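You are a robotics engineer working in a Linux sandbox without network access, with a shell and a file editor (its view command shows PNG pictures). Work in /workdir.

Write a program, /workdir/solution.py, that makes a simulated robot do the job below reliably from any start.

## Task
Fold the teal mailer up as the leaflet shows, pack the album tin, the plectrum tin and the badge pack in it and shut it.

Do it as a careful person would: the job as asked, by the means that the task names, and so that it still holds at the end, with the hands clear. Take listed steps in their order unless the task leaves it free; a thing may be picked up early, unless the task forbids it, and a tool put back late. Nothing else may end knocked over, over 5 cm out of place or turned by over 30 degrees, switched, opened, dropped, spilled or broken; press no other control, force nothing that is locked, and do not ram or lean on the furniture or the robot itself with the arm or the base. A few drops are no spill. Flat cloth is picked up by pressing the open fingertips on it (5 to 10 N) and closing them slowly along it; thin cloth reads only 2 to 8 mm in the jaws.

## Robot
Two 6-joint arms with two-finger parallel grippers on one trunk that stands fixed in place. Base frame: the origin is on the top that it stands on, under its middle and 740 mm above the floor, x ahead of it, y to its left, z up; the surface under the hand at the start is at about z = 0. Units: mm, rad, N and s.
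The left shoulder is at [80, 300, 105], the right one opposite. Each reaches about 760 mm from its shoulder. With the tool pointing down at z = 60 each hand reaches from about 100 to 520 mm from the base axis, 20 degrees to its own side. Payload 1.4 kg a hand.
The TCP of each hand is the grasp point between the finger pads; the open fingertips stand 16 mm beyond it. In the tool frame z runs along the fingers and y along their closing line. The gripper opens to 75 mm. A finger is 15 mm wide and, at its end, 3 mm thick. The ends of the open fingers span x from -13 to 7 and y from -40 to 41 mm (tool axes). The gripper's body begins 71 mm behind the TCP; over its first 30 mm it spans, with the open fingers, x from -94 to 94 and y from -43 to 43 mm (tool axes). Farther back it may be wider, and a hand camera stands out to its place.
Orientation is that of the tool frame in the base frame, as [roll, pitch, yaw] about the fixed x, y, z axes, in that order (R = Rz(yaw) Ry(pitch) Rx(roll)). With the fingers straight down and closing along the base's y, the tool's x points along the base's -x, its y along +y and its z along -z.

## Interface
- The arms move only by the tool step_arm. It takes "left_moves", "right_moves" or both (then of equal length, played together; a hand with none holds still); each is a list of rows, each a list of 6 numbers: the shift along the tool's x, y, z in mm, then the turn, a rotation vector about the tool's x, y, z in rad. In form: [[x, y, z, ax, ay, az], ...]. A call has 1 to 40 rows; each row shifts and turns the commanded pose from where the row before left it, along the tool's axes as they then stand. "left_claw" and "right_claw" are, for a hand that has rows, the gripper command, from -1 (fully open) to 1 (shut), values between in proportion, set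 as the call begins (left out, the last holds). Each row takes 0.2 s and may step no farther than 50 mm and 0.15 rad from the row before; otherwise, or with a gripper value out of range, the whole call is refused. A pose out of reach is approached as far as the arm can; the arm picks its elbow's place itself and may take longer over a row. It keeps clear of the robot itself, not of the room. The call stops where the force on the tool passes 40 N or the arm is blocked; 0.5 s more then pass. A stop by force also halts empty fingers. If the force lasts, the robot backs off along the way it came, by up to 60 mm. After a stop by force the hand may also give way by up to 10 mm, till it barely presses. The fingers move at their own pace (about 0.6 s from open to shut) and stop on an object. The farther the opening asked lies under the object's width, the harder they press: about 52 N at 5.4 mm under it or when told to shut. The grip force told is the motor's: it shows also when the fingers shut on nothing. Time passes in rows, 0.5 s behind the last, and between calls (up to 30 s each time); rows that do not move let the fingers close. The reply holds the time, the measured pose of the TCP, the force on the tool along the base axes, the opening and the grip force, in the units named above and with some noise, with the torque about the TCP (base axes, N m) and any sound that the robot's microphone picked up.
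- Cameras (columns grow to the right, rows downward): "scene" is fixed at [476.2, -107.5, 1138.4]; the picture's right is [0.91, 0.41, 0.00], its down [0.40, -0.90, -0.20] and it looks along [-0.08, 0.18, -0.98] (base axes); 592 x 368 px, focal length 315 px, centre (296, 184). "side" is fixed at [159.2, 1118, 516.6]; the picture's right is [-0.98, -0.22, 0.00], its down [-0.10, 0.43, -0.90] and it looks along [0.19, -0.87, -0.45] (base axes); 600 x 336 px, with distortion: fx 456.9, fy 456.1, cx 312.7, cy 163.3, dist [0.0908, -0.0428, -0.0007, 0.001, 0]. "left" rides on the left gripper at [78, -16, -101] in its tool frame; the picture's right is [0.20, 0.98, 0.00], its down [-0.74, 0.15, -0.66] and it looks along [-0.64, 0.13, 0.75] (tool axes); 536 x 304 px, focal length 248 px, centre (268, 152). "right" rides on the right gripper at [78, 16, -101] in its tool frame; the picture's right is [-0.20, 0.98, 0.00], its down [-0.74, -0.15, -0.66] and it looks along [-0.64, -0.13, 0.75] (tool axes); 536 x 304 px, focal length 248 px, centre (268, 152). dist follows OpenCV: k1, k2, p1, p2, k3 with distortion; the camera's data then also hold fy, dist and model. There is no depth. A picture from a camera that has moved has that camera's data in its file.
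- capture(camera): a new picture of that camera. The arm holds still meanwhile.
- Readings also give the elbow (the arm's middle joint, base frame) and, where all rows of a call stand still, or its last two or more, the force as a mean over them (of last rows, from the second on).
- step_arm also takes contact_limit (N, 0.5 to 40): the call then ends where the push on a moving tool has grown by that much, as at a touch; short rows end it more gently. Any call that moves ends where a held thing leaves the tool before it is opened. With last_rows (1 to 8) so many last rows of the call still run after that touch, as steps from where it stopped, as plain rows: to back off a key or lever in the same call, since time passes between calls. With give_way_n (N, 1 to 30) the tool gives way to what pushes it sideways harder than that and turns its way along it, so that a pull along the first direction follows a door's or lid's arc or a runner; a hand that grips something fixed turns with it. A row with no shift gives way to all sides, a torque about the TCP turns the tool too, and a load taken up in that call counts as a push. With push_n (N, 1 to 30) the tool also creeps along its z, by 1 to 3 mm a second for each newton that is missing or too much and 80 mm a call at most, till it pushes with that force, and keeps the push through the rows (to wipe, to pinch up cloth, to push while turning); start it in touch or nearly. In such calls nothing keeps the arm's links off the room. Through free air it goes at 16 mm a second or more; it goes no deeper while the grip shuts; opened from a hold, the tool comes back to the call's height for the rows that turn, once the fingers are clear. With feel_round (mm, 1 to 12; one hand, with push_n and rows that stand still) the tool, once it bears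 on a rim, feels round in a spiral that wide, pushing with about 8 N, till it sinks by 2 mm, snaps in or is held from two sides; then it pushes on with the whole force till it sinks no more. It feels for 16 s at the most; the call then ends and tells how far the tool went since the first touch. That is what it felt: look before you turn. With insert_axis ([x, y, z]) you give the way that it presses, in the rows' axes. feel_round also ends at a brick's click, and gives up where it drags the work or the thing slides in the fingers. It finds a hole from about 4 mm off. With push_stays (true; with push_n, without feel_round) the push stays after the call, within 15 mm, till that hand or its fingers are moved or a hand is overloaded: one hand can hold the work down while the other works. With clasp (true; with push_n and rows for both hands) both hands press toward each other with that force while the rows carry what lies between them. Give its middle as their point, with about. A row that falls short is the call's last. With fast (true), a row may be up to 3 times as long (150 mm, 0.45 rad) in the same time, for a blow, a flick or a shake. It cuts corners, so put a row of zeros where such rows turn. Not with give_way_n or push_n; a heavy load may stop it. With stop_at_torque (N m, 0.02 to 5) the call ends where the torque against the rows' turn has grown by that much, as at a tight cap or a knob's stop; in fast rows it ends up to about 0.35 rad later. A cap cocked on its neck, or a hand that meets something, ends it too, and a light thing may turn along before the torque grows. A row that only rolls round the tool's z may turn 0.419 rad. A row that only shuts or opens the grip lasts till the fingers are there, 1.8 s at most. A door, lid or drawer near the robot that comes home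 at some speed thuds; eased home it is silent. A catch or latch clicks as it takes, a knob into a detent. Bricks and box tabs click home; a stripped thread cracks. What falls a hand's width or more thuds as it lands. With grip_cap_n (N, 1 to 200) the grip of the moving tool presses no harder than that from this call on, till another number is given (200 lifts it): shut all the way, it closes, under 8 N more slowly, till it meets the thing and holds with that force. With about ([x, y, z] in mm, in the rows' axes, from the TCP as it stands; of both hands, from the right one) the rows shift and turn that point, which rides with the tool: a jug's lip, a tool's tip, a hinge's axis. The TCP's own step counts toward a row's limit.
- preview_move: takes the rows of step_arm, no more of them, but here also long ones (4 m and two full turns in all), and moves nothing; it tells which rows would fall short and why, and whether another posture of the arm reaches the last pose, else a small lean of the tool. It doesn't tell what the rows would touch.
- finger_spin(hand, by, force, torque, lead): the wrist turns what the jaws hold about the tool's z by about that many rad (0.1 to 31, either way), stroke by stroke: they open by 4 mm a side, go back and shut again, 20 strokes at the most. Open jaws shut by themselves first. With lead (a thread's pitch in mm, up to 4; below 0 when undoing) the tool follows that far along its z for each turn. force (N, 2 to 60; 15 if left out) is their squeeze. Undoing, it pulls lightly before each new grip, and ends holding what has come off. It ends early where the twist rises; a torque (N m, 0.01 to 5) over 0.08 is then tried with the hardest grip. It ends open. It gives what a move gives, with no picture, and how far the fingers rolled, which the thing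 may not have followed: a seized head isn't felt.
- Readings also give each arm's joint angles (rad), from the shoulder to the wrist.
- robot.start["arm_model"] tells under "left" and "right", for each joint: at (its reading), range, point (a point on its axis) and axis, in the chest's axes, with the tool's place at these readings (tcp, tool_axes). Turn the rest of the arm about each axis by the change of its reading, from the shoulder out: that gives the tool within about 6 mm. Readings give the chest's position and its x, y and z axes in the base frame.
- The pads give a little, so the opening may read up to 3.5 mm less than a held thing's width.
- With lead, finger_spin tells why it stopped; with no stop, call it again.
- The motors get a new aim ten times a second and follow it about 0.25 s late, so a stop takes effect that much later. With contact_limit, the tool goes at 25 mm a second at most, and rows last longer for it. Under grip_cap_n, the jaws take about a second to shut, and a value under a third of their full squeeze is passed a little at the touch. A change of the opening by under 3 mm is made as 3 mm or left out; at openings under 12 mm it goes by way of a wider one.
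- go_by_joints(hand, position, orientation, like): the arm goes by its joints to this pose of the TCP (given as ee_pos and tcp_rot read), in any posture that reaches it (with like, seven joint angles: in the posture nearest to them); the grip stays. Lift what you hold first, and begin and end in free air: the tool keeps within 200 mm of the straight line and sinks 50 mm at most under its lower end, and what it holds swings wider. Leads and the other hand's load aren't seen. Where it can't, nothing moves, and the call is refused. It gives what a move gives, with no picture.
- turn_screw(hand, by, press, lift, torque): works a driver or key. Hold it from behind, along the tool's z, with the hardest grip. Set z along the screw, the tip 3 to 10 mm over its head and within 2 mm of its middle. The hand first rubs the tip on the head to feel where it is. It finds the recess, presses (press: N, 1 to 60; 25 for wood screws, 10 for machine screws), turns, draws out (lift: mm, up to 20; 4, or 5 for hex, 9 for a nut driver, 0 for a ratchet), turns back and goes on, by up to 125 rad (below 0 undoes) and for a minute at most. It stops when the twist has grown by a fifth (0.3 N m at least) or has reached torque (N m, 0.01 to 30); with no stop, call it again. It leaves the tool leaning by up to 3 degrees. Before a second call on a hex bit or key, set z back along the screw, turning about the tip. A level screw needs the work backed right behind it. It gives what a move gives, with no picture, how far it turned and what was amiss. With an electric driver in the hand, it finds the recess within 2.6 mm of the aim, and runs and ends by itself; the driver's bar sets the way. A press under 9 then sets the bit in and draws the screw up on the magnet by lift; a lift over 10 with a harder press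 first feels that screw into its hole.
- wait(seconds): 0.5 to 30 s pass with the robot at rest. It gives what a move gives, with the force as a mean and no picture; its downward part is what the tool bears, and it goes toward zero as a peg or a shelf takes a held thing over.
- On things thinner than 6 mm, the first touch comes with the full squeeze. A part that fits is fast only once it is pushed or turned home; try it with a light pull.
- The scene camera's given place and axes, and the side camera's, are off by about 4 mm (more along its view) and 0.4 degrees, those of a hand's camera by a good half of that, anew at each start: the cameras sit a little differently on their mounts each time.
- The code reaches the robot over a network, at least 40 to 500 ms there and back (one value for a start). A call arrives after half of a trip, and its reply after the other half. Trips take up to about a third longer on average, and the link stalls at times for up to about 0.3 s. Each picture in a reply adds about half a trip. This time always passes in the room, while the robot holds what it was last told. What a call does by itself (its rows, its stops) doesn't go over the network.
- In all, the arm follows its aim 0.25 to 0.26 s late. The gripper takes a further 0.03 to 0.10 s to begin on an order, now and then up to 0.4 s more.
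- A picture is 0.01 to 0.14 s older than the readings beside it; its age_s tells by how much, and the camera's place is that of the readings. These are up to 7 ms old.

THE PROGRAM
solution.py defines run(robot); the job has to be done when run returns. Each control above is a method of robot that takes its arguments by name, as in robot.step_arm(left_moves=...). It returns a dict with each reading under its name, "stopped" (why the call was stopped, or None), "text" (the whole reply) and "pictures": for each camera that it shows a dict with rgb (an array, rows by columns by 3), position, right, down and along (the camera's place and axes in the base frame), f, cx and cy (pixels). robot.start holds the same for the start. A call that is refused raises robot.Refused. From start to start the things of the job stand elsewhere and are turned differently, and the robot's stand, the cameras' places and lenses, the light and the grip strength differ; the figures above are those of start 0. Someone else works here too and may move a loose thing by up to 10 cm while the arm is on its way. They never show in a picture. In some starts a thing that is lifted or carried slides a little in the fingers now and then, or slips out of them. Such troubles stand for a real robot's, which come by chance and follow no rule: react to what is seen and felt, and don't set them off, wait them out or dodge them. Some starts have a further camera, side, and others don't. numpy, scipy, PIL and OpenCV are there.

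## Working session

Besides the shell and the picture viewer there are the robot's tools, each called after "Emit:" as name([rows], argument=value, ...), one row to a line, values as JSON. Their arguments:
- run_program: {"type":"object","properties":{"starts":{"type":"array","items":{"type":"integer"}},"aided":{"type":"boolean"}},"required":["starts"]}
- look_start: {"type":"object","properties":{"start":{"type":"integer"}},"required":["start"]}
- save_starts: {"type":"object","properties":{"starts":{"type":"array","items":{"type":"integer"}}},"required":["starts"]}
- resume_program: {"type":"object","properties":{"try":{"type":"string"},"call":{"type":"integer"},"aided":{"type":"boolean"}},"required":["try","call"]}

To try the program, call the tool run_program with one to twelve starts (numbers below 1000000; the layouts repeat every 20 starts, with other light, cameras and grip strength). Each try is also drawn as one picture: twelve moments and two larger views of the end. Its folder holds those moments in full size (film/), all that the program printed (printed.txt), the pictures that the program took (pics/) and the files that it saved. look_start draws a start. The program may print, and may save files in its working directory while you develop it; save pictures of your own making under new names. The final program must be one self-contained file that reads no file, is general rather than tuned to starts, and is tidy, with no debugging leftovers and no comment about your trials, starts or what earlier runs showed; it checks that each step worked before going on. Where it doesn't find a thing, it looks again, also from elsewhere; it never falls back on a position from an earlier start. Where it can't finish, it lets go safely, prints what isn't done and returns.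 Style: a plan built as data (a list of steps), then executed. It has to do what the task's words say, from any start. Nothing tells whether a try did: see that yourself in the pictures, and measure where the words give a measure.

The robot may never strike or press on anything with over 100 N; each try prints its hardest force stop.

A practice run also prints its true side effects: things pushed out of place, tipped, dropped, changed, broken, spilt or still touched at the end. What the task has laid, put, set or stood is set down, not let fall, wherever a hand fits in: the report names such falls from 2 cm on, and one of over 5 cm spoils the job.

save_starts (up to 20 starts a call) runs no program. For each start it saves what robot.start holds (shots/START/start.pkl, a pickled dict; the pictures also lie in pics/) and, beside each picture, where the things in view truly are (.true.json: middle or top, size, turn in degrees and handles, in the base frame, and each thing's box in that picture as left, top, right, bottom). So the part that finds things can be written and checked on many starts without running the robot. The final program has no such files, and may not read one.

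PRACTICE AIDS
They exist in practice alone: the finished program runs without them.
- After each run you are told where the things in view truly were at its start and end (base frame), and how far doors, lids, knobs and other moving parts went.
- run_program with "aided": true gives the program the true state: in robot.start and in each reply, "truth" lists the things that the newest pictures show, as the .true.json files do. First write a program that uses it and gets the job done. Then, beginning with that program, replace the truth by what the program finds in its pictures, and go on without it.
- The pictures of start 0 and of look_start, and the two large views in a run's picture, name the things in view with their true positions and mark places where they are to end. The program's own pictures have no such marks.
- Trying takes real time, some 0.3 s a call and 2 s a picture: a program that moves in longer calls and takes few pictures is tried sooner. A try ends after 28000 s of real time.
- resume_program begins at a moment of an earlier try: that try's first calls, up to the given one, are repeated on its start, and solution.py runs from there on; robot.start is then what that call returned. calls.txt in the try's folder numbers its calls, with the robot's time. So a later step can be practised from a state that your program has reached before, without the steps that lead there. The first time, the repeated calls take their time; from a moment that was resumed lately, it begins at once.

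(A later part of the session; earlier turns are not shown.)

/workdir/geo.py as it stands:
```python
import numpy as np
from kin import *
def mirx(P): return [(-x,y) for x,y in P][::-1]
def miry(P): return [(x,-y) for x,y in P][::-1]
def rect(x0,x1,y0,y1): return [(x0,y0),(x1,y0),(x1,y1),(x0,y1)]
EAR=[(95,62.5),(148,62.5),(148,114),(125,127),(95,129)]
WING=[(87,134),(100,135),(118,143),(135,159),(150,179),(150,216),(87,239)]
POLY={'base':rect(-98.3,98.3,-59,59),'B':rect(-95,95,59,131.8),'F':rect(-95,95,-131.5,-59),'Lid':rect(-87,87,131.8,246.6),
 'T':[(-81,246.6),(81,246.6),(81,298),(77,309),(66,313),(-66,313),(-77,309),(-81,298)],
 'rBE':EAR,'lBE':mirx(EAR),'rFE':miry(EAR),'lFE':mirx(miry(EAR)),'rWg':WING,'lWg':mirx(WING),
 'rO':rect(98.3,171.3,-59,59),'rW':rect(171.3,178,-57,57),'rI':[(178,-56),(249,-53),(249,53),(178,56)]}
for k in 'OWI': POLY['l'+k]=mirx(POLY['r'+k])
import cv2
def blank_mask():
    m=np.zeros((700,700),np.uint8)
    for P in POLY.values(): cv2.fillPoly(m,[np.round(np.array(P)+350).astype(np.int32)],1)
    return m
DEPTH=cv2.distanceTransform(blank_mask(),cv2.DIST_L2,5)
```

```bash
cd /workdir; ls; cat lib.py
```

```text
__pycache__
geo.py
kin.py
lib.py
model.py
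ops.py
pics
runs
shots
solution.py
start0
tmp
tools.py
import numpy as np, time, pickle, glob, os
from kin import *
np.set_printoptions(precision=1,suppress=True,linewidth=170)
def rpy(a): return Rot.from_euler('xyz',a).as_matrix()
H=('left','right')
def rz(d): return rv([0,0,np.radians(d)])
SHORT={'back wall':'B','front wall':'F','lid':'Lid','tuck flap':'T'}
for s_,n_ in (('left','l'),('right','r')):
    for a_,b_ in (('back ear','BE'),('front ear','FE'),('outer wall','O'),('wall top','W'),('inner wall','I'),('lid wing','Wg')): SHORT[s_+' '+a_]=n_+b_
def things(r): return {t['name']:t for t in r.get('truth',[])}
def angs(r,only=None):
    T=things(r); m=T.get('teal mailer')
    return ' '.join(f"{v}={T['teal mailer '+k]['now']:.0f}" for k,v in SHORT.items() if 'teal mailer '+k in T and (v in only.split() if only else abs(T['teal mailer '+k]['now'])>1))+(f" | {m['centre'][0]:.0f},{m['centre'][1]:.0f},{m['centre'][2]:.0f} {m['yaw']:.0f} t{m['tilt']}" if m else '')
def mframe(r):
    m=things(r)['teal mailer']; return np.array(m['centre'])*[1,1,0],rz(m['yaw'])
def tipat(p,R,off=(0,0,16)): return np.array(p,float)-R@np.array(off,float),R
def tilt(az,deg):
    a=np.radians(az); t=np.radians(deg); return np.array([np.cos(a)*np.sin(t),np.sin(a)*np.sin(t),-np.cos(t)])
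def ori(cam,fwd=0,side=0):
    """camera (tool +x) toward azimuth cam; fingers point fwd deg away from the camera side, and side deg toward tool +y"""
    a=np.radians(cam); x=np.array([np.cos(a),np.sin(a),0]); z=np.array([0,0,-1.])
    R=np.column_stack([x,np.cross(z,x),z])
    return R@rv([-np.radians(side),0,0])@rv([0,-np.radians(fwd),0])
def aim(cam,px,py):
    """fingers point px deg toward +X and py deg toward +Y; camera toward azimuth cam"""
    z=unit([np.tan(np.radians(px)),np.tan(np.radians(py)),-1]); a=np.radians(cam)
    y=np.cross([0,0,-1],[np.cos(a),np.sin(a),0]); return frame(z,y)
CAM={'left':(np.array([78,-16,-101.]),np.array([[.2,.98,0],[-.74,.15,-.66],[-.64,.13,.75]]).T),
     'right':(np.array([78,16,-101.]),np.array([[-.2,.98,0],[-.74,-.15,-.66],[-.64,-.13,.75]]).T)}
def orth(M):
    U,_,V=np.linalg.svd(M); return U@V
def campose(h,eye,along,down=(0,0,1)):
    a=unit(along); d=np.array(down,float); d=unit(d-a*(a@d)); C=np.column_stack([np.cross(d,a),d,a])
    R=C@orth(CAM[h][1]).T
    return np.array(eye)-R@CAM[h][0],R
class Bot:
    def __init__(s,robot,src=None):
        s.r=robot; s.last=robot.start; s.st={}
        am=robot.start.get('arm_model') or pickle.load(open('/workdir/shots/0/start.pkl','rb'))['arm_model']
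        s.kin={h:Kin(am[h]) for h in H}
        s.cmd={h:s.meas(h) for h in H}; s.log=[]
        if s.last['t']>0:
            f=glob.glob(f'/workdir/runs/{src}_*/state.pkl')[0]
            s.log=[x for x in pickle.load(open(f,'rb')) if x[0]<=s.last['t']+.01]
            s.cmd,s.st=dict(s.log[-1][1]),dict(s.log[-1][2])
        s.qc={h:s.kin[h].ik(*s.cmd[h],s.q(h))[0] for h in H}
    def save(s):
        s.log.append((s.last['t'],dict(s.cmd),dict(s.st))); pickle.dump(s.log,open('state.pkl','wb'))
    def meas(s,h): return np.array(s.last[h+'_ee_pos']),rpy(s.last[h+'_tcp_rot'])
    def q(s,h): return np.array(s.last[h+'_joint angles'])[[0,1,3,4,5,6]]
    def solve(s,h,p,R):
        K=s.kin[h]; best=None
        for q0 in [s.qc[h]]+[np.r_[s.qc[h][:5],a] for a in (0,-1.5,1.5)]+[K.at]:
            q,e=K.ik(np.array(p,float),R,q0)
            if best is None or e<best[1]: best=(q,e)
            if e<.5: break
        if best[1]>1: print('IK',h,'%.0f'%best[1],np.array(p),K.margin(best[0]))
        return best[0]
    def path(s,h,way,step,astep,joint):
        p,R=s.cmd[h]; out=[]; K=s.kin[h]
        for (p1,R1) in way:
            p1=np.array(p1,float); q1=s.solve(h,p1,R1)
            if joint:
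                q0=s.qc[h]; n=1
                while True:
                    P=[K.fk(q0+(q1-q0)*i/n) for i in range(n+1)]
                    if all(np.linalg.norm(a[0]-b[0])<=step and np.linalg.norm(logR(a[1].T@b[1]))<=astep for a,b in zip(P,P[1:])): break
                    n+=1+n//6
                out+=P[1:]
            else:
                w=logR(R.T@R1); n=max(1,int(np.ceil(max(np.linalg.norm(p1-p)/step,np.linalg.norm(w)/astep))))
                out+=[(p+(p1-p)*i/n,R@rv(w*i/n)) for i in range(1,n+1)]
            p,R=out[-1]; s.qc[h]=q1
        return out
    def move(s,left=None,right=None,step=30,astep=.13,hold=0,joint=False,free=False,**kw):
        P={h:s.path(h,w,step,astep,joint) for h,w in zip(H,(left,right)) if w is not None}
        n=max(map(len,P.values()))+hold
        s.note(); s.check(P,kw,joint or free)
        for h in P: P[h]+=[P[h][-1]]*(n-len(P[h]))
        for i in range(0,n,40):
            rows={}
            for h in P:
                r=rows[h+'_moves']=[]
                for p1,R1 in P[h][i:i+40]:
                    p,R=s.cmd[h]; r.append([float(x) for x in (*(R.T@(p1-p)),*logR(R.T@R1))]); s.cmd[h]=(p1,R1)
            s.last=s.r.step_arm(**rows,**kw)
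            with open('data.pkl','ab') as f_: pickle.dump([(h,s.cmd[h],s.meas(h),s.q(h),s.last[h+'_wrist_force'],s.last[h+'_wrist_torque']) for h in P],f_)
            ex=[l for l in s.last['text'].split('\n') if not l.startswith(('t:','left_','right_','chest','left joints','right joints'))]
            if ex: print('NOTE',s.last['t'],ex)
            if s.last['stopped'] or 'short' in s.last['text']:
                for h in P: s.cmd[h]=s.meas(h); s.qc[h]=s.q(h)
                s.save(); raise RuntimeError('stopped %s'%s.last['stopped'])
        s.save(); return s.last
    def note(s):
        T=things(s.last); a=s.st['ang']=dict(s.st.get('ang',{}))
        for n,v in SHORT.items():
            if 'teal mailer '+n in T: a[v]=T['teal mailer '+n]['now']
        if 'teal mailer' in T: s.st['box']=mframe(s.last)
    def check(s,P,kw,free):
        if not free or 'box' not in s.st: return
        import model; c,M=s.st['box']
        for h in P:
            w=37.5*(1-kw[h+'_claw']) if h+'_claw' in kw else s.last[h+'_gripper_width']; HP=model.hand(h,w,8); worst=(99,)
            for i,(p,R) in enumerate(P[h]):
                d=model.clear((p+HP@R.T-c)@M,s.st['ang']); k=min(d,key=d.get); worst=min(worst,(round(d[k]),k,i,len(P[h])))
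            if worst[0]<12: print('  CLOSE',h,worst,'t',s.last['t'])
    def go(s,left=None,right=None,**kw): return s.move(left,right,joint=True,step=45,astep=.145,**kw)
    def see(s,cam='scene'):
        r=s.r.capture(camera=cam); s.last={**s.last,**r}; s.note(); return r
    def show(s,h,tag=''):
        p,R=s.meas(h); pc,Rc=s.cmd[h]
        print(tag,h,'t',s.last['t'],'p',p,'err',p-pc,'aerr',np.degrees(logR(R@Rc.T)),'F',np.array(s.last[h+'_wrist_force']),'w',s.last[h+'_gripper_width'])
KJ=np.array([80,80,80,10,10,10.])
def loaded(b,h,pose,F,off=(0,0,16)):
    """commanded pose that puts the tool at pose while its tip pushes with F"""
    p,R=pose; K=b.kin[h]; q=b.solve(h,p,R); J=K.jac(q); Jt=(J[:3]+np.cross(J[3:].T,R@np.array(off,float)).T)/1000
    return K.fk(q+Jt.T@np.array(F,float)/KJ)
```

```bash
cd /workdir; cat ops.py; cat model.py; cat solution.py
```

```text
from lib import *
from geo import *
J1={'left':np.array([60,300.]),'right':np.array([60,-300.])}
HUB=np.array([0,52.,0])
def wrap(a): return (a+180)%360-180
def natural(h,p,lean=15):
    d=np.array(p[:2])-J1[h]; return ori(np.degrees(np.arctan2(-d[1],-d[0])),lean)
def pose_of(b):
    m=things(b.see())['teal mailer']; return np.array(m['centre'])*[1,1,0],m['yaw']
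def tipz(b,h):
    p,R=b.meas(h); return (p+R@[0,0,16])
SITES=[]
for sx in (1,-1):
    for p,n,cone in [((249,0),(1,0),20),((148,-90),(1,0),20),((148,90),(1,0),20),((150,197),(1,0),15),((81,278),(1,0),20),((45,-131.5),(0,-1),22),((35,313),(0,1),22),
                     ((148,58),(1,1),50),((148,-58),(1,-1),50),((86,243),(.55,.83),40)]:
        SITES.append((np.array([p[0]*sx,p[1],0.]),unit([n[0]*sx,n[1],0]),cone))
def stroke(b,c,yaw,c2,yaw2,hub=HUB):
    n=max(2,int(abs(yaw2-yaw)/5),int(np.linalg.norm(c2-c)/12)); h0=c+rz(yaw)@hub; h1=c2+rz(yaw2)@hub
    path=[(h0+(h1-h0)*f-rz(yaw+(yaw2-yaw)*f)@hub,rz(yaw+(yaw2-yaw)*f)) for f in np.linspace(0,1,n+1)]
    trk=lambda p: np.array([cc+M@p for cc,M in path])
    def cost(h,W):
        r=np.linalg.norm(W[:,:2]-J1[h],axis=1)
        return max(r.max()-400,0)+max(200-r.min(),0)*2+max(140-W[:,0].min(),0)*2
    best=None
    for A in SITES:
        for B in SITES:
            if A is B: continue
            u=unit(A[0]-B[0])
            if u@A[1]<np.cos(np.radians(A[2])) or -u@B[1]<np.cos(np.radians(B[2])): continue
            Wa,Wb=trk(A[0]),trk(B[0]); sep=(Wa[:,1]-Wb[:,1]).min()
            t=cost('left',Wa)+cost('right',Wb)+max(150-sep,0)*4+abs(np.cross(u,hub-A[0])[2])*.1+(A[2]<30)*10+(B[2]<30)*10
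            if best is None or t<best[0]: best=(t,A,B,u)
    t,A,B,u=best; S={'left':A,'right':B}; U={'left':u,'right':-u}
    print('sites',A[0],B[0],t)
    R={h:natural(h,trk(S[h][0])[n//2],8+max(0,np.linalg.norm(trk(S[h][0])[:,:2]-J1[h],axis=1).max()-410)*.2) for h in H}
    out={h:trk(S[h][0]+S[h][1]*(28 if S[h][2]>30 else 20)) for h in H}
    inn={h:trk(S[h][0]-U[h]*16) for h in H}
    at=lambda h,p,z: tipat(p+[0,0,z],R[h])
    b.go(**{h:[at(h,out[h][0],35)] for h in H},left_claw=1,right_claw=1)
    b.move(**{h:[at(h,out[h][0],-10)] for h in H},step=10)
    z={h:tipz(b,h)[2]-5 for h in H}
    b.move(**{h:[at(h,inn[h][0],z[h])] for h in H},step=10)
    print('z',z,[(rz(-yaw)@(tipz(b,h)-c),np.array(b.last[h+'_wrist_force'])) for h in H])
    b.move(**{h:[at(h,inn[h][k],z[h]) for k in range(1,n+1)] for h in H},hold=1)
    print('end',[(rz(-yaw2)@(tipz(b,h)-c2),np.array(b.last[h+'_wrist_force'])) for h in H])
    b.move(**{h:[at(h,out[h][n],z[h]+3),at(h,out[h][n],40)] for h in H},step=20)
def park(b):
    T=things(b.see()); K=b.kin['right']
    for name,spot in [('album tin',(230,-420)),('badge pack',(330,-420)),('plectrum tin',(430,-420))]:
        if name not in T: print('missing',name); continue
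        t=T[name]; best=None
        for flip in (0,180):
            for fwd in range(-10,41,5):
                R=ori(t['yaw']+flip,fwd); p=np.array([*t['centre'][:2],4.])
                q,e=K.ik(*tipat(p+[0,0,50],R)); sc=min(K.margin(q).min(),.15)-abs(fwd)*.002-e
                if best is None or sc>best[0]: best=(sc,R,fwd)
        _,R,fwd=best
        b.go(right=[tipat(p+[0,0,50],R)],right_claw=-1); b.move(right=[tipat(p,R)],step=15); b.move(right=[tipat(p,R)],right_claw=1,hold=2)
        R2=ori(180,fwd); p2=np.array([*spot,5.])
        b.move(right=[tipat(p+[0,0,40],R)]); b.go(right=[tipat(p2+[0,0,40],R2)]); b.move(right=[tipat(p2,R2)],step=15)
        b.move(right=[tipat(p2,R2)],right_claw=-1,hold=2); b.move(right=[tipat(p2+[0,0,60],R2)])
def bring(b,hub2,yaw2):
    for it in range(7):
        c,yaw=pose_of(b); d=wrap(yaw2-yaw); h=c+rz(yaw)@HUB; print('pose',c,yaw,'hub',h)
        if abs(d)<4 and np.linalg.norm(h-hub2)<12: return
        t=0 if np.linalg.norm(h-hub2)>50 else d/np.ceil(max(1,abs(d))/62)
        stroke(b,c,yaw,hub2-rz(yaw+t)@HUB,yaw+t)
class Loc:
    """moves given in the mailer's frame"""
    def __init__(s,b):
        s.b=b; s.c,s.yaw=pose_of(b); s.M=rz(s.yaw)
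    def at(s,p,R,off=(0,0,16)): return tipat(s.c+s.M@np.array(p,float),s.M@R,off)
    def tip(s,h,off=(0,0,16)):
        p,R=s.b.meas(h); return s.M.T@(p+R@np.array(off,float)-s.c)
    def F(s,h): return s.M.T@np.array(s.b.last[h+'_wrist_force'])
    def rep(s,tag,*hs):
        print(tag,*[f"{h[0]} {s.tip(h)} F{s.F(h)}" for h in hs],angs(s.b.last))
def rx(d): return rv([np.radians(d),0,0])
def ry(d): return rv([0,np.radians(d),0])
Z=np.array([0,0,1.])
def lean(u,t,cam):
    """fingers point t deg toward horizontal direction u"""
    return rv(np.cross(-Z,unit(u))*np.radians(t))@ori(cam)
def hold(L,h,p,R,N=22,claw=1):
    b=L.b; p=np.array([p[0],p[1],3.]); b.go(**{h:[L.at(p+40*Z,R)],h+'_claw':claw})
    b.move(**{h:[L.at(p+2*Z,R),loaded(b,h,L.at(p,R),-N*Z)]},step=10); b.st[h+'_up']=[L.at(p+3*Z,R),L.at(p+45*Z,R)]
def unhold(L,h): L.b.move(**{h:L.b.st[h+'_up']},step=20)
def edge_lift(L,h,hinge,u,length,cam,N,tilts,name,angles=(8,14,20,26,32,40)):
    b=L.b; hinge=np.array(hinge,float); u=np.array(u,float); e=hinge+u*length
    R=lambda t: lean(-u,t,cam)
    P=lambda p,t,F: loaded(b,h,L.at(p,R(t)),L.M@np.array(F,float))
    t0,t1=tilts
    b.go(**{h:[L.at(e+15*u+35*Z,R(t0))],h+'_claw':1}); b.move(**{h:[P(e+15*u-3*Z,t0,-5*Z)]},step=10); z0=L.tip(h)[2]
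    A=lambda: things(b.last)['teal mailer '+name]['now']
    b.move(**{h:[P(e+3*u+z0*Z,t0,-N*u-6*Z)]},step=10); s=f'{name} N{N} {tilts} z0 {z0:.1f} d {(L.tip(h)-e)@u:.1f} a0 {A()} F{L.F(h)}'
    b.move(**{h:[P(e+3*u+(z0+3)*Z,t0,-N*u+1*Z)]},step=3); s+=f' | {A()}'
    for a in angles:
        c,n=np.cos(np.radians(a)),np.sin(np.radians(a)); v=u*c+Z*n; w=Z*c-u*n
        b.move(**{h:[P(hinge+v*length+3*u+z0*Z,t0+(t1-t0)*a/40,-N*v+w*(1.5+.08*a))]},step=4)
        d=np.linalg.norm(L.tip(h)-hinge)-length; s+=f' | {a}: {A()} d{d:.0f}'
        if d<-15: break
    b.move(**{h:[L.at(e+20*u+(L.tip(h)[2]+3)*Z,R(t0))]},step=15)
    print(s,'rest',A(),angs(b.last).split('|')[1]); return A()
def cs(a): return np.cos(np.radians(a)),np.sin(np.radians(a))
def arcp(hinge,u,r,a,back=4):
    c,n=cs(a); v=u*c+Z*n; w=Z*c-u*n
    return np.array(hinge,float)+1.5*Z+v*r-w*back,w
def A(b,k):
    b.note(); return b.st['ang'].get(k,0)
def fpinch(X,cam,fwd,ang,s=58):
    """TCP pose on the front wall, mailer frame"""
    c,n=cs(ang); return np.array([X,-59-s*c,1.5+s*n]),rx(90-ang)@ori(cam,fwd)
def grab(L,h,X,cam,fwd,ang,ang2=None):
    b=L.b; p,R=fpinch(X,cam,fwd,ang); up=rx(90-ang)@Z; o=(0,0,0)
    b.go(**{h:[L.at(p+up*60,R,o)],h+'_claw':-.3}); b.move(**{h:[L.at(p,R,o)]},step=15)
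    b.move(**{h:[L.at(p,R,o)],h+'_claw':1},hold=2); b.st[h+'_grip']=(p,R); b.st[h+'_ang']=ang
def letgo(b,h):
    p,R=b.cmd[h]; b.move(**{h:[(p,R)],h+'_claw':-.3},hold=2); b.move(**{h:[(p+60*Z,R)]},step=20)
def carry(L,h,c2,yaw2,dz=2):
    b=L.b; p,R=b.st[h+'_grip']; n=max(2,int(abs(yaw2-L.yaw)/6),int(np.linalg.norm(c2-L.c)/15)); W=[]
    for f in np.linspace(0,1,n+1):
        M=rz(L.yaw+(yaw2-L.yaw)*f); W.append((L.c+(c2-L.c)*f+M@p+dz*Z,M@R))
    b.move(**{h:W+[(W[-1][0]-dz*Z,W[-1][1])]},hold=1)

def tool(sx,el,az,roll):
    """pointing inward from side sx, az toward +Y; roll 0 = camera toward -Y, 90 = camera down, -90 up"""
    c,n=cs(el); ca,na=cs(az); z=np.array([-sx*c*ca,c*na,-n]); hx=unit(np.cross(z,Z)); hx*=np.sign(hx@[-sx*na,-ca,0]); dn=unit(-Z-z*(-Z@z))
    x=hx*cs(roll)[0]+dn*cs(roll)[1]; return np.column_stack([x,np.cross(z,x),z])
SX={'left':-1,'right':1}
def run_path(L,h,path,name,step=12,claw=1,first=True):
    """path: segments of (X,Y,z,el,az,roll[,F]) for the right side, mirrored for the left hand"""
    b=L.b; sx=SX[h]
    def P(X,Y,z,el,az,ro,F=None):
        pose=L.at((sx*X,Y,z),tool(sx,el,az,ro))
        return pose if F is None else loaded(b,h,pose,L.M@(np.array(F,float)*[sx,1,1]))
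    if first: b.go(**{h:[P(*w) for w in path[0]],h+'_claw':claw}); path=path[1:]
    for seg in path:
        b.move(**{h:[P(*w) for w in seg]},step=step)
        print(name,np.array(seg[-1][:3]),'tip',L.tip(h)*[sx,1,1],'F',L.F(h)*[sx,1,1],angs(b.last))
BE=[[(190,110,70,40,12,-20)],[(128,100,27,40,12,-20)],[(133,52,25,40,12,-20)],[(120,29,25,40,12,-20)],[(95,22,29,40,24,-20)],[(73,33,32,40,36,-20)],[(62,47,30,40,36,-20)],[(58,57,28,40,36,-20)],[(56,64,26,40,36,-20)],[(62,25,45,40,36,-20),(80,10,95,40,30,-20),(170,0,110,40,20,-20)]]
FE=[[(200,-60,110,40,-15,80),(170,-110,70,40,-15,80)],[(126,-100,42,40,-15,80)],[(133,-54,38,40,-15,80)],[(120,-31,38,40,-15,80)],[(95,-22,39,40,-15,80)],[(73,-28,39,40,-15,80)],[(62,-41,38,40,-24,80)],[(58,-52,38,40,-24,80)],[(56,-60,38,40,-24,80)],[(62,-25,50,40,-20,80),(80,-10,100,40,-15,80),(170,0,110,40,-15,80)]]
def front_wall(b,N=19):
    L=Loc(b); b.go(right=[L.at((-40,-170,60),ori(180))])
    RH=lean([0,-1,0],25,170)
    hold(L,'left',(-25,28),RH,19)
    for i in range(4):
        L=Loc(b)
        if edge_lift(L,'right',(-25,-59,0),(0,-1,0),72.5,180,13,(-4,-8),'front wall',(10,18,26,34,45))>8: break
    L=Loc(b); at=L.at
    u=np.array([0,-1.,0]); hg=(-25,-59,0); R=lean(-u,45,180); h='right'
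    b.go(right=[at((-25,-150,25),R)]); b.move(right=[at((-25,-145,4),R),at((-25,-119,5),R)],step=10)
    P=lambda a,r,n: loaded(b,h,at(arcp(hg,u,r,a)[0],R),L.M@arcp(hg,u,r,a)[1]*n)
    b.move(right=[P(a,58,4) for a in (25,40,55,70,85,100,115,130,140)],step=14); L.rep('over',h)
    b.move(right=[P(150,60,10),P(160,60,N)],step=6); L.rep('press',h)
    b.move(right=[at((-25,-30,45),R),at((-25,-70,70),R),at((-25,-120,100),R)],step=15); L.rep('rest',h)
    unhold(L,'left')
def back_wall(b,N=19):
    L=Loc(b); at=L.at; u=np.array([0,1.,0]); R=lean(-u,50,180); RH=lean([0,-1,0],25,170)
    b.go(left=[at((-25,150,90),RH),at((-60,335,60),R)])
    RH=lean([1,0,0],25,-90); b.go(right=[at((-190,-130,100),RH),at((-190,-10,90),RH)])
    hold(L,'right',(-160,15),RH,18)
    hg=(-55,59,0); h='left'
    b.move(left=[at((-55,330,5),R),at((-55,298,6),R)],step=12); L.rep('under',h)
    P=lambda a,r,n=None: loaded(b,h,at(arcp(hg,u,r,a)[0],R),L.M@arcp(hg,u,r,a)[1]*(n or 240/r))
    b.move(left=[P(*x) for x in [(8,238),(16,236),(25,233),(35,230),(45,226),(55,222),(65,218),(80,214),(100,210),(95,150),(92,100),(90,62),(105,60),(120,60),(130,60),(140,60)]],step=20); L.rep('over',h)
    b.move(left=[P(150,60,10),P(160,60,N)],step=6); L.rep('press',h); b.see('side')
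    b.move(left=[at((-55,30,45),R),at((-55,70,70),R),at((-55,150,90),R)],step=15); L.rep('rest',h)
    unhold(L,'right')
def turn(b):
    L=Loc(b)
    b.go(left=[(np.array([250,330,150.]),ori(180,10))],right=[L.at((-185,-30,100),lean([1,0,0],20,-90)),L.at((-170,-110,120),ori(235,10))])
    grab(L,'right',-20,180,10,A(b,'F')); L.rep('grab','right')
    carry(L,'right',np.array([310,-30,0.]),-55); print(angs(b.see()))
    letgo(b,'right'); L=Loc(b)
    p,R=b.cmd['right']; b.move(right=[(p+[-20,-20,20],R)])
    grab(L,'right',55,0,30,A(b,'F')); L.rep('grab','right')
    carry(L,'right',np.array([300,0,0.]),-90); print(angs(b.see()))
BE[0:2]=[[(185,115,70,40,12,-20)],[(122,105,27,40,12,-20)]]
FE[0:2]=[[(190,-60,110,40,-15,80),(160,-112,70,40,-15,80)],[(122,-102,42,40,-15,80)]]
def swap(b,h):
    """hand h takes the front wall over"""
    o='left' if h=='right' else 'right'; sx=SX[h]; L=Loc(b)
    letgo(b,o); b.go(**{o:[L.at((-sx*190,-20,150),tool(-sx,50,10,30))]}); L=Loc(b)
    b.go(**{h:[L.at((sx*150,-60,150),ori(90-90*sx,30))]})
    grab(L,h,sx*55,90-90*sx,30,A(b,'F')); L.rep('grab',h)
def tip_box(L,o,deg):
    b=L.b; p,R=b.st[o+'_grip']; sx=SX[o]; a=np.array([sx*98.,0,0]); r=ry(sx*deg)
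    b.move(**{o:[L.at(a+r@(p-a),r@R,(0,0,0))]},step=6,hold=1)
def side_wall(b,h,Y=-12):
    L=Loc(b); sx=SX[h]; o='left' if h=='right' else 'right'
    def P(X,z,t,w=0,fwd=10,F=None):
        pose=L.at((sx*X,Y,z),ry(sx*t)@ori(-90,fwd),(0,sx*w/2,16))
        return pose if F is None else loaded(b,h,pose,L.M@np.array([sx*F[0],0,F[1]]),(0,sx*w/2,16))
    def rep(tag):
        w=b.last[h+'_gripper_width']; print(tag,'B',L.tip(h,(0,sx*w/2,16))*[sx,1,1],'w',w,'F',L.F(h)*[sx,1,1],angs(b.last))
    arc=lambda a,r=128:(98.3+r*cs(a)[0]+4*cs(a)[1],1.5+r*cs(a)[1]-4*cs(a)[0])
    top=lambda a,r=52:(95+(-r*cs(a)[1]+4*cs(a)[0]),74.5+r*cs(a)[0]+4*cs(a)[1])
    b.go(**{h:[P(230,120,45),P(275,45,55)],h+'_claw':1})
    b.move(**{h:[P(272,5,55)]},step=12)
    tip_box(L,o,7)
    b.move(**{h:[P(228,5,55)]},step=12)
    b.move(**{h:[P(*arc(12),55)]},step=12); tip_box(L,o,0)
    b.move(**{h:[P(*arc(a),55) for a in (22,35)]},step=12)
    b.move(**{h:[P(*arc(35),55,75)],h+'_claw':-1},step=13)
    for aa in ((50,65,80,90,98),):
        b.move(**{h:[P(*arc(a),45,75) for a in aa]},step=14); rep(aa)
    for a,t in ((30,38),(50,28),(70,18),(90,8)):
        b.move(**{h:[P(*top(a),t,75,20,(-2*cs(a)[0],-2*cs(a)[1]))]},step=12); rep(('top',a))
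    b.see(h)
    for X,z in ((44,65),(45,52),(49,38),(56,25)):
        b.move(**{h:[P(X,z,0,75,20,(1,-3))]},step=10); rep(('down',X,z))
    b.see(h)
    b.move(**{h:[P(95,25,0,0,20)],h+'_claw':1},hold=4); rep('pinch')
    b.see(h)
    b.move(**{h:[P(95,25,0,0,20)],h+'_claw':-1},hold=3); rep('open')
    b.move(**{h:[P(95,110,0,0,20),P(170,130,10,0,20)]},step=20); rep('away')

def set_front(L,o,ang):
    b=L.b; p,R=b.st[o+'_grip']; a=np.array([0,-59,1.5]); r=rx(b.st[o+'_ang']-ang)
    b.st[o+'_grip']=(a+r@(p-a),r@R); b.st[o+'_ang']=ang; b.move(**{o:[L.at(*b.st[o+'_grip'],(0,0,0))]},step=6,hold=1)
NUDGE=[[(200,60,140,35,10,0),(200,170,125,35,30,0)],[(130,170,125,35,30,0)],[(128,100,140,35,20,0),(128,62,142,35,10,0)],[(128,110,140,35,10,0),(200,110,140,35,10,0),(220,20,140,35,10,0)]]
import numpy as np, cv2, pickle
from kin import *
from geo import POLY
def cs(a): return np.cos(np.radians(a)),np.sin(np.radians(a))
# name: parent, hinge point (flat), outward direction
TREE={'base':None,'F':('base',(0,-59),(0,-1)),'B':('base',(0,59),(0,1)),'Lid':('B',(0,131.8),(0,1)),'T':('Lid',(0,246.6),(0,1))}
for s,k in ((1,'r'),(-1,'l')):
    TREE.update({k+'FE':('F',(95*s,0),(s,0)),k+'BE':('B',(95*s,0),(s,0)),k+'Wg':('Lid',(87*s,0),(s,0)),k+'O':('base',(98.3*s,0),(s,0)),k+'W':(k+'O',(171.3*s,0),(s,0)),k+'I':(k+'W',(178*s,0),(s,0))})
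def frames(ang):
    T={'base':(np.eye(3),np.array([0,0,1.5]))}
    for k,v in TREE.items():
        if v is None: continue
        R,t=T[v[0]]; h=np.array([*v[1],0.]); r=rodr(np.cross([*v[2],0.],[0,0,1.]),np.radians(ang.get(k,0)))
        T[k]=(R@r,t+R@(h-r@h))
    return T
def pdist(P,poly):
    poly=np.array(poly,float); a=poly; b=np.roll(poly,-1,0); e=b-a
    d=P[:,None,:2]-a; t=np.clip((d*e).sum(2)/(e*e).sum(1),0,1); dd=np.linalg.norm(d-t[...,None]*e,axis=2).min(1)
    cr=e[:,0]*d[...,1]-e[:,1]*d[...,0]; ins=(cr>=0).all(1)|(cr<=0).all(1)
    return np.where(ins,-dd,dd)
def clear(P,ang,skip=()):
    """least distance of the points to each panel"""
    out={}
    for k,(R,t) in frames(ang).items():
        if k in skip: continue
        Q=(P-t)@R; d=pdist(Q,POLY[k]); z=np.abs(Q[:,2])
        D=np.hypot(np.maximum(d,0),z)-1.5
        near=(d<0)&(z<3.5)
        out[k]=min(D.min(),d[near].min() if near.any() and (Q[d<0,2].min()<0<Q[d<0,2].max()) else 1e3)
    out['table']=P[:,2].min(); return out
def ring(x0,x1,y0,y1,z,st=5):
    xs=np.linspace(x0,x1,max(2,int((x1-x0)/st)+2)); ys=np.linspace(y0,y1,max(2,int(abs(y1-y0)/st)+2))
    return [(x,y,z) for x in xs for y in (y0,y1)]+[(x,y,z) for x in (x0,x1) for y in ys]
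def hand(h,w=0,st=6):
    P=[]; H=[0,30,55,68,73,80]
    for k in np.arange(0,80,st):
        x0=np.interp(k,H,[-8,-30,-48,-70,-94,-94]); x1=np.interp(k,H,[7,8,10,11,11,11]); t=np.interp(k,H,[3,10,20,25,27,27])
        if w<4: P+=ring(x0,x1,-t,t,16-k,st)
        else: P+=ring(x0,x1,w/2,w/2+t,16-k,st)+ring(x0,x1,-w/2-t,-w/2,16-k,st)
    for k in (82,93,105): P+=ring(-94,8,-43,43,16-k,st*1.5)
    for k in (115,125): P+=ring(-90,-65,-20,20,16-k,st*2)
    for k in np.arange(115,215,14): P+=[(-42+31*np.cos(a),31*np.sin(a),16-k) for a in np.linspace(0,6.28,14)]
    c=np.array([84,16 if h=='right' else -16,-108.])
    for k in (-14,0,14): P+=ring(c[0]-14,c[0]+14,c[1]-14,c[1]+14,c[2]+k,st*1.5)
    P+=[tuple(np.array([-8,0,-120.])*(1-f)+c*f) for f in np.linspace(0,1,12)]
    return np.array(P,float)
AM=pickle.load(open('/workdir/shots/0/start.pkl','rb'))['arm_model']; KIN={h:Kin(AM[h]) for h in ('left','right')}
def reach(h,p,R,q0=None):
    K=KIN[h]; best=None
    for q in ([q0] if q0 is not None else [])+[K.at,np.r_[K.at[:5],1.5],np.r_[K.at[:5],-1.5]]:
        q,e=K.ik(p,R,q)
        if best is None or e<best[1]: best=(q,e)
        if e<.5: break
    return best[0],best[1],K.margin(best[0])
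def draw(ang,clouds,views=((-60,25),(0,89.9),(0,5),(-90,5)),sc=1.3,ctr=(0,0,70),size=(520,420)):
    ims=[]; T=frames(ang)
    for az,el in views:
        ca,sa=cs(az); ce,se=cs(el); f=np.array([sa*ce,ca*ce,-se]); r=np.array([ca,-sa,0]); d=np.cross(f,r); V=np.array([r,d,f])
        im=np.full((size[1],size[0],3),255,np.uint8); pr=lambda P:((np.array(P)-ctr)@V.T*sc+[size[0]/2,size[1]/2,0])
        L=[]
        for k,(R,t) in T.items():
            Q=pr(np.c_[np.array(POLY[k],float),np.zeros(len(POLY[k]))]@R.T+t); L.append((Q[:,2].mean(),Q))
        for _,Q in sorted(L,key=lambda x:-x[0]):
            q=Q[:,:2].round().astype('i4'); o=im.copy(); cv2.fillPoly(o,[q],(120,200,200)); im=cv2.addWeighted(o,.45,im,.55,0); cv2.polylines(im,[q],1,(0,90,90),1,16)
        for P,col in zip(clouds,((220,0,0),(0,0,220),(0,140,0),(200,0,200))):
            for x,y,_ in pr(P): cv2.circle(im,(int(x),int(y)),0,col,-1)
        ims.append(im)
    return ims
import sys
sys.path.insert(0,'/workdir')
from ops import *
def run(robot):
    b=Bot(robot,'032'); L=Loc(b); at=L.at; u=np.array([0,1.,0]); R=lean(-u,50,180); hg=(-55,59,0); h='left'
    P=lambda a,r,n=None: loaded(b,h,at(arcp(hg,u,r,a)[0],R),L.M@arcp(hg,u,r,a)[1]*(n or 240/r))
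    for a,n in ((150,12),(155,20),(150,8),(155,20),(160,25),(155,10),(162,25),(165,29)):
        b.move(left=[P(a,63,n)],step=8); L.rep((a,n),h)
    b.see('side'); b.see('right'); b.see('left')
    b.move(left=[at((-55,30,45),R),at((-55,70,70),R),at((-55,150,90),R)],step=15); L.rep('rest',h)
    unhold(L,'right'); print(angs(b.see()))
```

```bash
cd /workdir; cat kin.py geo.py tools.py; tail -5 runs/037_start0/calls.txt; ls runs/037_start0 runs/037_start0/pics; cat runs/037_start0/printed.txt
```

```text
import numpy as np
from scipy.spatial.transform import Rotation as Rot
def rv(v): return Rot.from_rotvec(v).as_matrix()
def logR(R): return Rot.from_matrix(R).as_rotvec()
def unit(v):
    v=np.asarray(v,float); return v/np.linalg.norm(v)
def rodr(a,t):
    K=np.array([[0,-a[2],a[1]],[a[2],0,-a[0]],[-a[1],a[0],0]]); return np.eye(3)+np.sin(t)*K+(1-np.cos(t))*K@K
class Kin:
    def __init__(s,m,chest=(0,0,105)):
        k=[0,1,3,4,5,6]
        s.at=np.array(m['at'])[k]; s.rng=np.array(m['range'])[k]
        s.pt=np.array(m['point'])[k]+chest; s.ax=np.array([unit(m['axis'][i]) for i in k])
        s.tcp=np.array(m['tcp'])+chest
        U,_,V=np.linalg.svd(np.array(m['tool_axes']).T); s.R0=U@V
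    def fk(s,q,full=False):
        R=np.eye(3); t=np.zeros(3); P=[];A=[]
        for i in range(6):
            P.append(R@s.pt[i]+t); A.append(R@s.ax[i])
            r=rodr(s.ax[i],q[i]-s.at[i]); t=t+R@(s.pt[i]-r@s.pt[i]); R=R@r
        p=R@s.tcp+t; Rt=R@s.R0
        if full: return p,Rt,np.array(P),np.array(A)
        return p,Rt
    def jac(s,q):
        p,R,P,A=s.fk(q,True); return np.vstack([np.cross(A,p-P).T,A.T])
    def ik(s,p,R,q=None,lim=True):
        q=s.at.copy() if q is None else np.array(q,float)
        for it in range(60):
            p0,R0,P,A=s.fk(q,True)
            e=np.r_[p-p0,200*logR(R@R0.T)]
            if np.abs(e).max()<.05: break
            J=np.vstack([np.cross(A,p0-P).T,200*A.T])
            d=J.T@np.linalg.solve(J@J.T+25*np.eye(6),e)
            q=q+d*min(1,.4/np.abs(d).max())
            if lim: q=np.clip(q,s.rng[:,0],s.rng[:,1])
        return q,np.linalg.norm(e)
    def margin(s,q): return np.minimum(q-s.rng[:,0],s.rng[:,1]-q)
def frame(z,y):
    z=unit(z); y=np.asarray(y,float); y=unit(y-z*(y@z)); return np.column_stack([np.cross(y,z),y,z])
import numpy as np
from kin import *
def mirx(P): return [(-x,y) for x,y in P][::-1]
def miry(P): return [(x,-y) for x,y in P][::-1]
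def rect(x0,x1,y0,y1): return [(x0,y0),(x1,y0),(x1,y1),(x0,y1)]
EAR=[(95,62.5),(148,62.5),(148,114),(125,127),(95,129)]
WING=[(87,134),(100,135),(118,143),(135,159),(150,179),(150,216),(87,239)]
POLY={'base':rect(-98.3,98.3,-59,59),'B':rect(-95,95,59,131.8),'F':rect(-95,95,-131.5,-59),'Lid':rect(-87,87,131.8,246.6),
 'T':[(-81,246.6),(81,246.6),(81,298),(77,309),(66,313),(-66,313),(-77,309),(-81,298)],
 'rBE':EAR,'lBE':mirx(EAR),'rFE':miry(EAR),'lFE':mirx(miry(EAR)),'rWg':WING,'lWg':mirx(WING),
 'rO':rect(98.3,171.3,-59,59),'rW':rect(171.3,178,-57,57),'rI':[(178,-56),(249,-53),(249,53),(178,56)]}
for k in 'OWI': POLY['l'+k]=mirx(POLY['r'+k])
import cv2
def blank_mask():
    m=np.zeros((700,700),np.uint8)
    for P in POLY.values(): cv2.fillPoly(m,[np.round(np.array(P)+350).astype(np.int32)],1)
    return m
DEPTH=cv2.distanceTransform(blank_mask(),cv2.DIST_L2,5)
import pickle, json, numpy as np, cv2
from PIL import Image
def load(s): return pickle.load(open(f'/workdir/shots/{s}/start.pkl','rb'))
def truth(s,c='scene'): return json.load(open(f'/workdir/shots/{s}/pics/000_{c}.true.json'))['things']
def up(a,k): return cv2.resize(a,None,fx=k,fy=k,interpolation=cv2.INTER_CUBIC)
def save(a,n): Image.fromarray(a).save(n)
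def grid(ims,n):
    h=max(i.shape[0] for i in ims); w=max(i.shape[1] for i in ims)
    ims=[np.pad(i,((0,h-i.shape[0]),(0,w-i.shape[1]),(0,0))) for i in ims]
    while len(ims)%n: ims.append(np.zeros_like(ims[0]))
    return np.vstack([np.hstack(ims[i:i+n]) for i in range(0,len(ims),n)])
import glob
def lastrun(): return sorted(glob.glob('/workdir/runs/*'))[-1]
def pics(run=None,cam=''):
    run=run or lastrun()
    return [x for x in sorted(glob.glob(run+'/pics/*'+cam+'.png')) if '/000_' not in x]
def rd(f): return np.array(Image.open(f).convert('RGB'))
def gam(a,g=.7): return (255*(a/255.)**g).astype('u1')
def proj(p,P):
    d=P-p['position']; x=d@p['right']; y=d@p['down']; z=d@p['along']
    return p['cx']-.5+p['f']*x/z, p['cy']-.5+p['f']*y/z
117 185.4 s capture
118 185.5 s capture
119 190.1 s step_arm
120 191.9 s step_arm
121 191.9 s capture
runs/037_start0:
calls.txt
data.pkl
film
film.png
pics
printed.txt
solution.py
state.pkl

runs/037_start0/pics:
139_scene.json
139_scene.png
149_side.json
149_side.png
150_right.json
150_right.png
151_left.json
151_left.png
155_scene.json
155_scene.png
(150, 12) l [-57.6  12.   36.6] F[-2.2  8.4 10.8] B=139 F=80 Lid=5 T=13 lBE=-5 lFE=-19 lW=1 rBE=-4 | 341,-86,2 -4 t0
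(155, 20) l [-59.2   9.5  32.2] F[-1.8  9.4 18.7] B=144 F=80 Lid=5 T=13 lBE=-13 lFE=-19 lW=1 rBE=-13 | 341,-86,2 -4 t0
(150, 8) l [-57.3   9.4  34.3] F[-0.6  5.3  7.7] B=144 F=80 Lid=5 T=13 lBE=-18 lFE=-19 lW=1 rBE=-18 | 341,-86,2 -4 t0
(155, 20) l [-58.9   8.   30.3] F[-0.8  8.1 18.3] B=146 F=80 Lid=5 T=13 lBE=-22 lFE=-19 lW=1 rBE=-22 | 341,-86,2 -4 t0
(160, 25) l [-61.    7.3  23.9] F[ 0.1  9.5 24.8] B=149 F=77 Lid=4 T=13 lBE=-28 lFE=-19 lW=1 rBE=-28 | 341,-86,2 -4 t0
(155, 10) l [-57.6   7.1  30.8] F[-2.3  6.2  8.1] B=149 F=76 Lid=4 T=13 lBE=-33 lFE=-19 lW=1 rBE=-33 | 341,-86,2 -4 t0
(162, 25) l [-61.1   6.3  21.7] F[-0.5  8.4 24.3] B=152 F=74 Lid=1 T=13 lBE=-39 lFE=-19 lW=1 rBE=-39 | 341,-86,2 -4 t0
(165, 29) l [-64.5   6.7  16.4] F[-0.3  8.7 27. ] B=155 F=74 Lid=-5 T=13 lBE=-50 lFE=-19 lW=1 rBE=-50 | 341,-86,2 -4 t0
rest l [-58.1 149.6  82.9] F[-1.8 -0.4 -3.8] B=93 T=13 lBE=-26 lFE=-19 lW=1 rBE=-26 | 341,-87,2 -4 t0
B=93 F=74 T=13 lBE=-26 lFE=-19 lW=1 rBE=-26 | 342,-87,2 -4 t0
```

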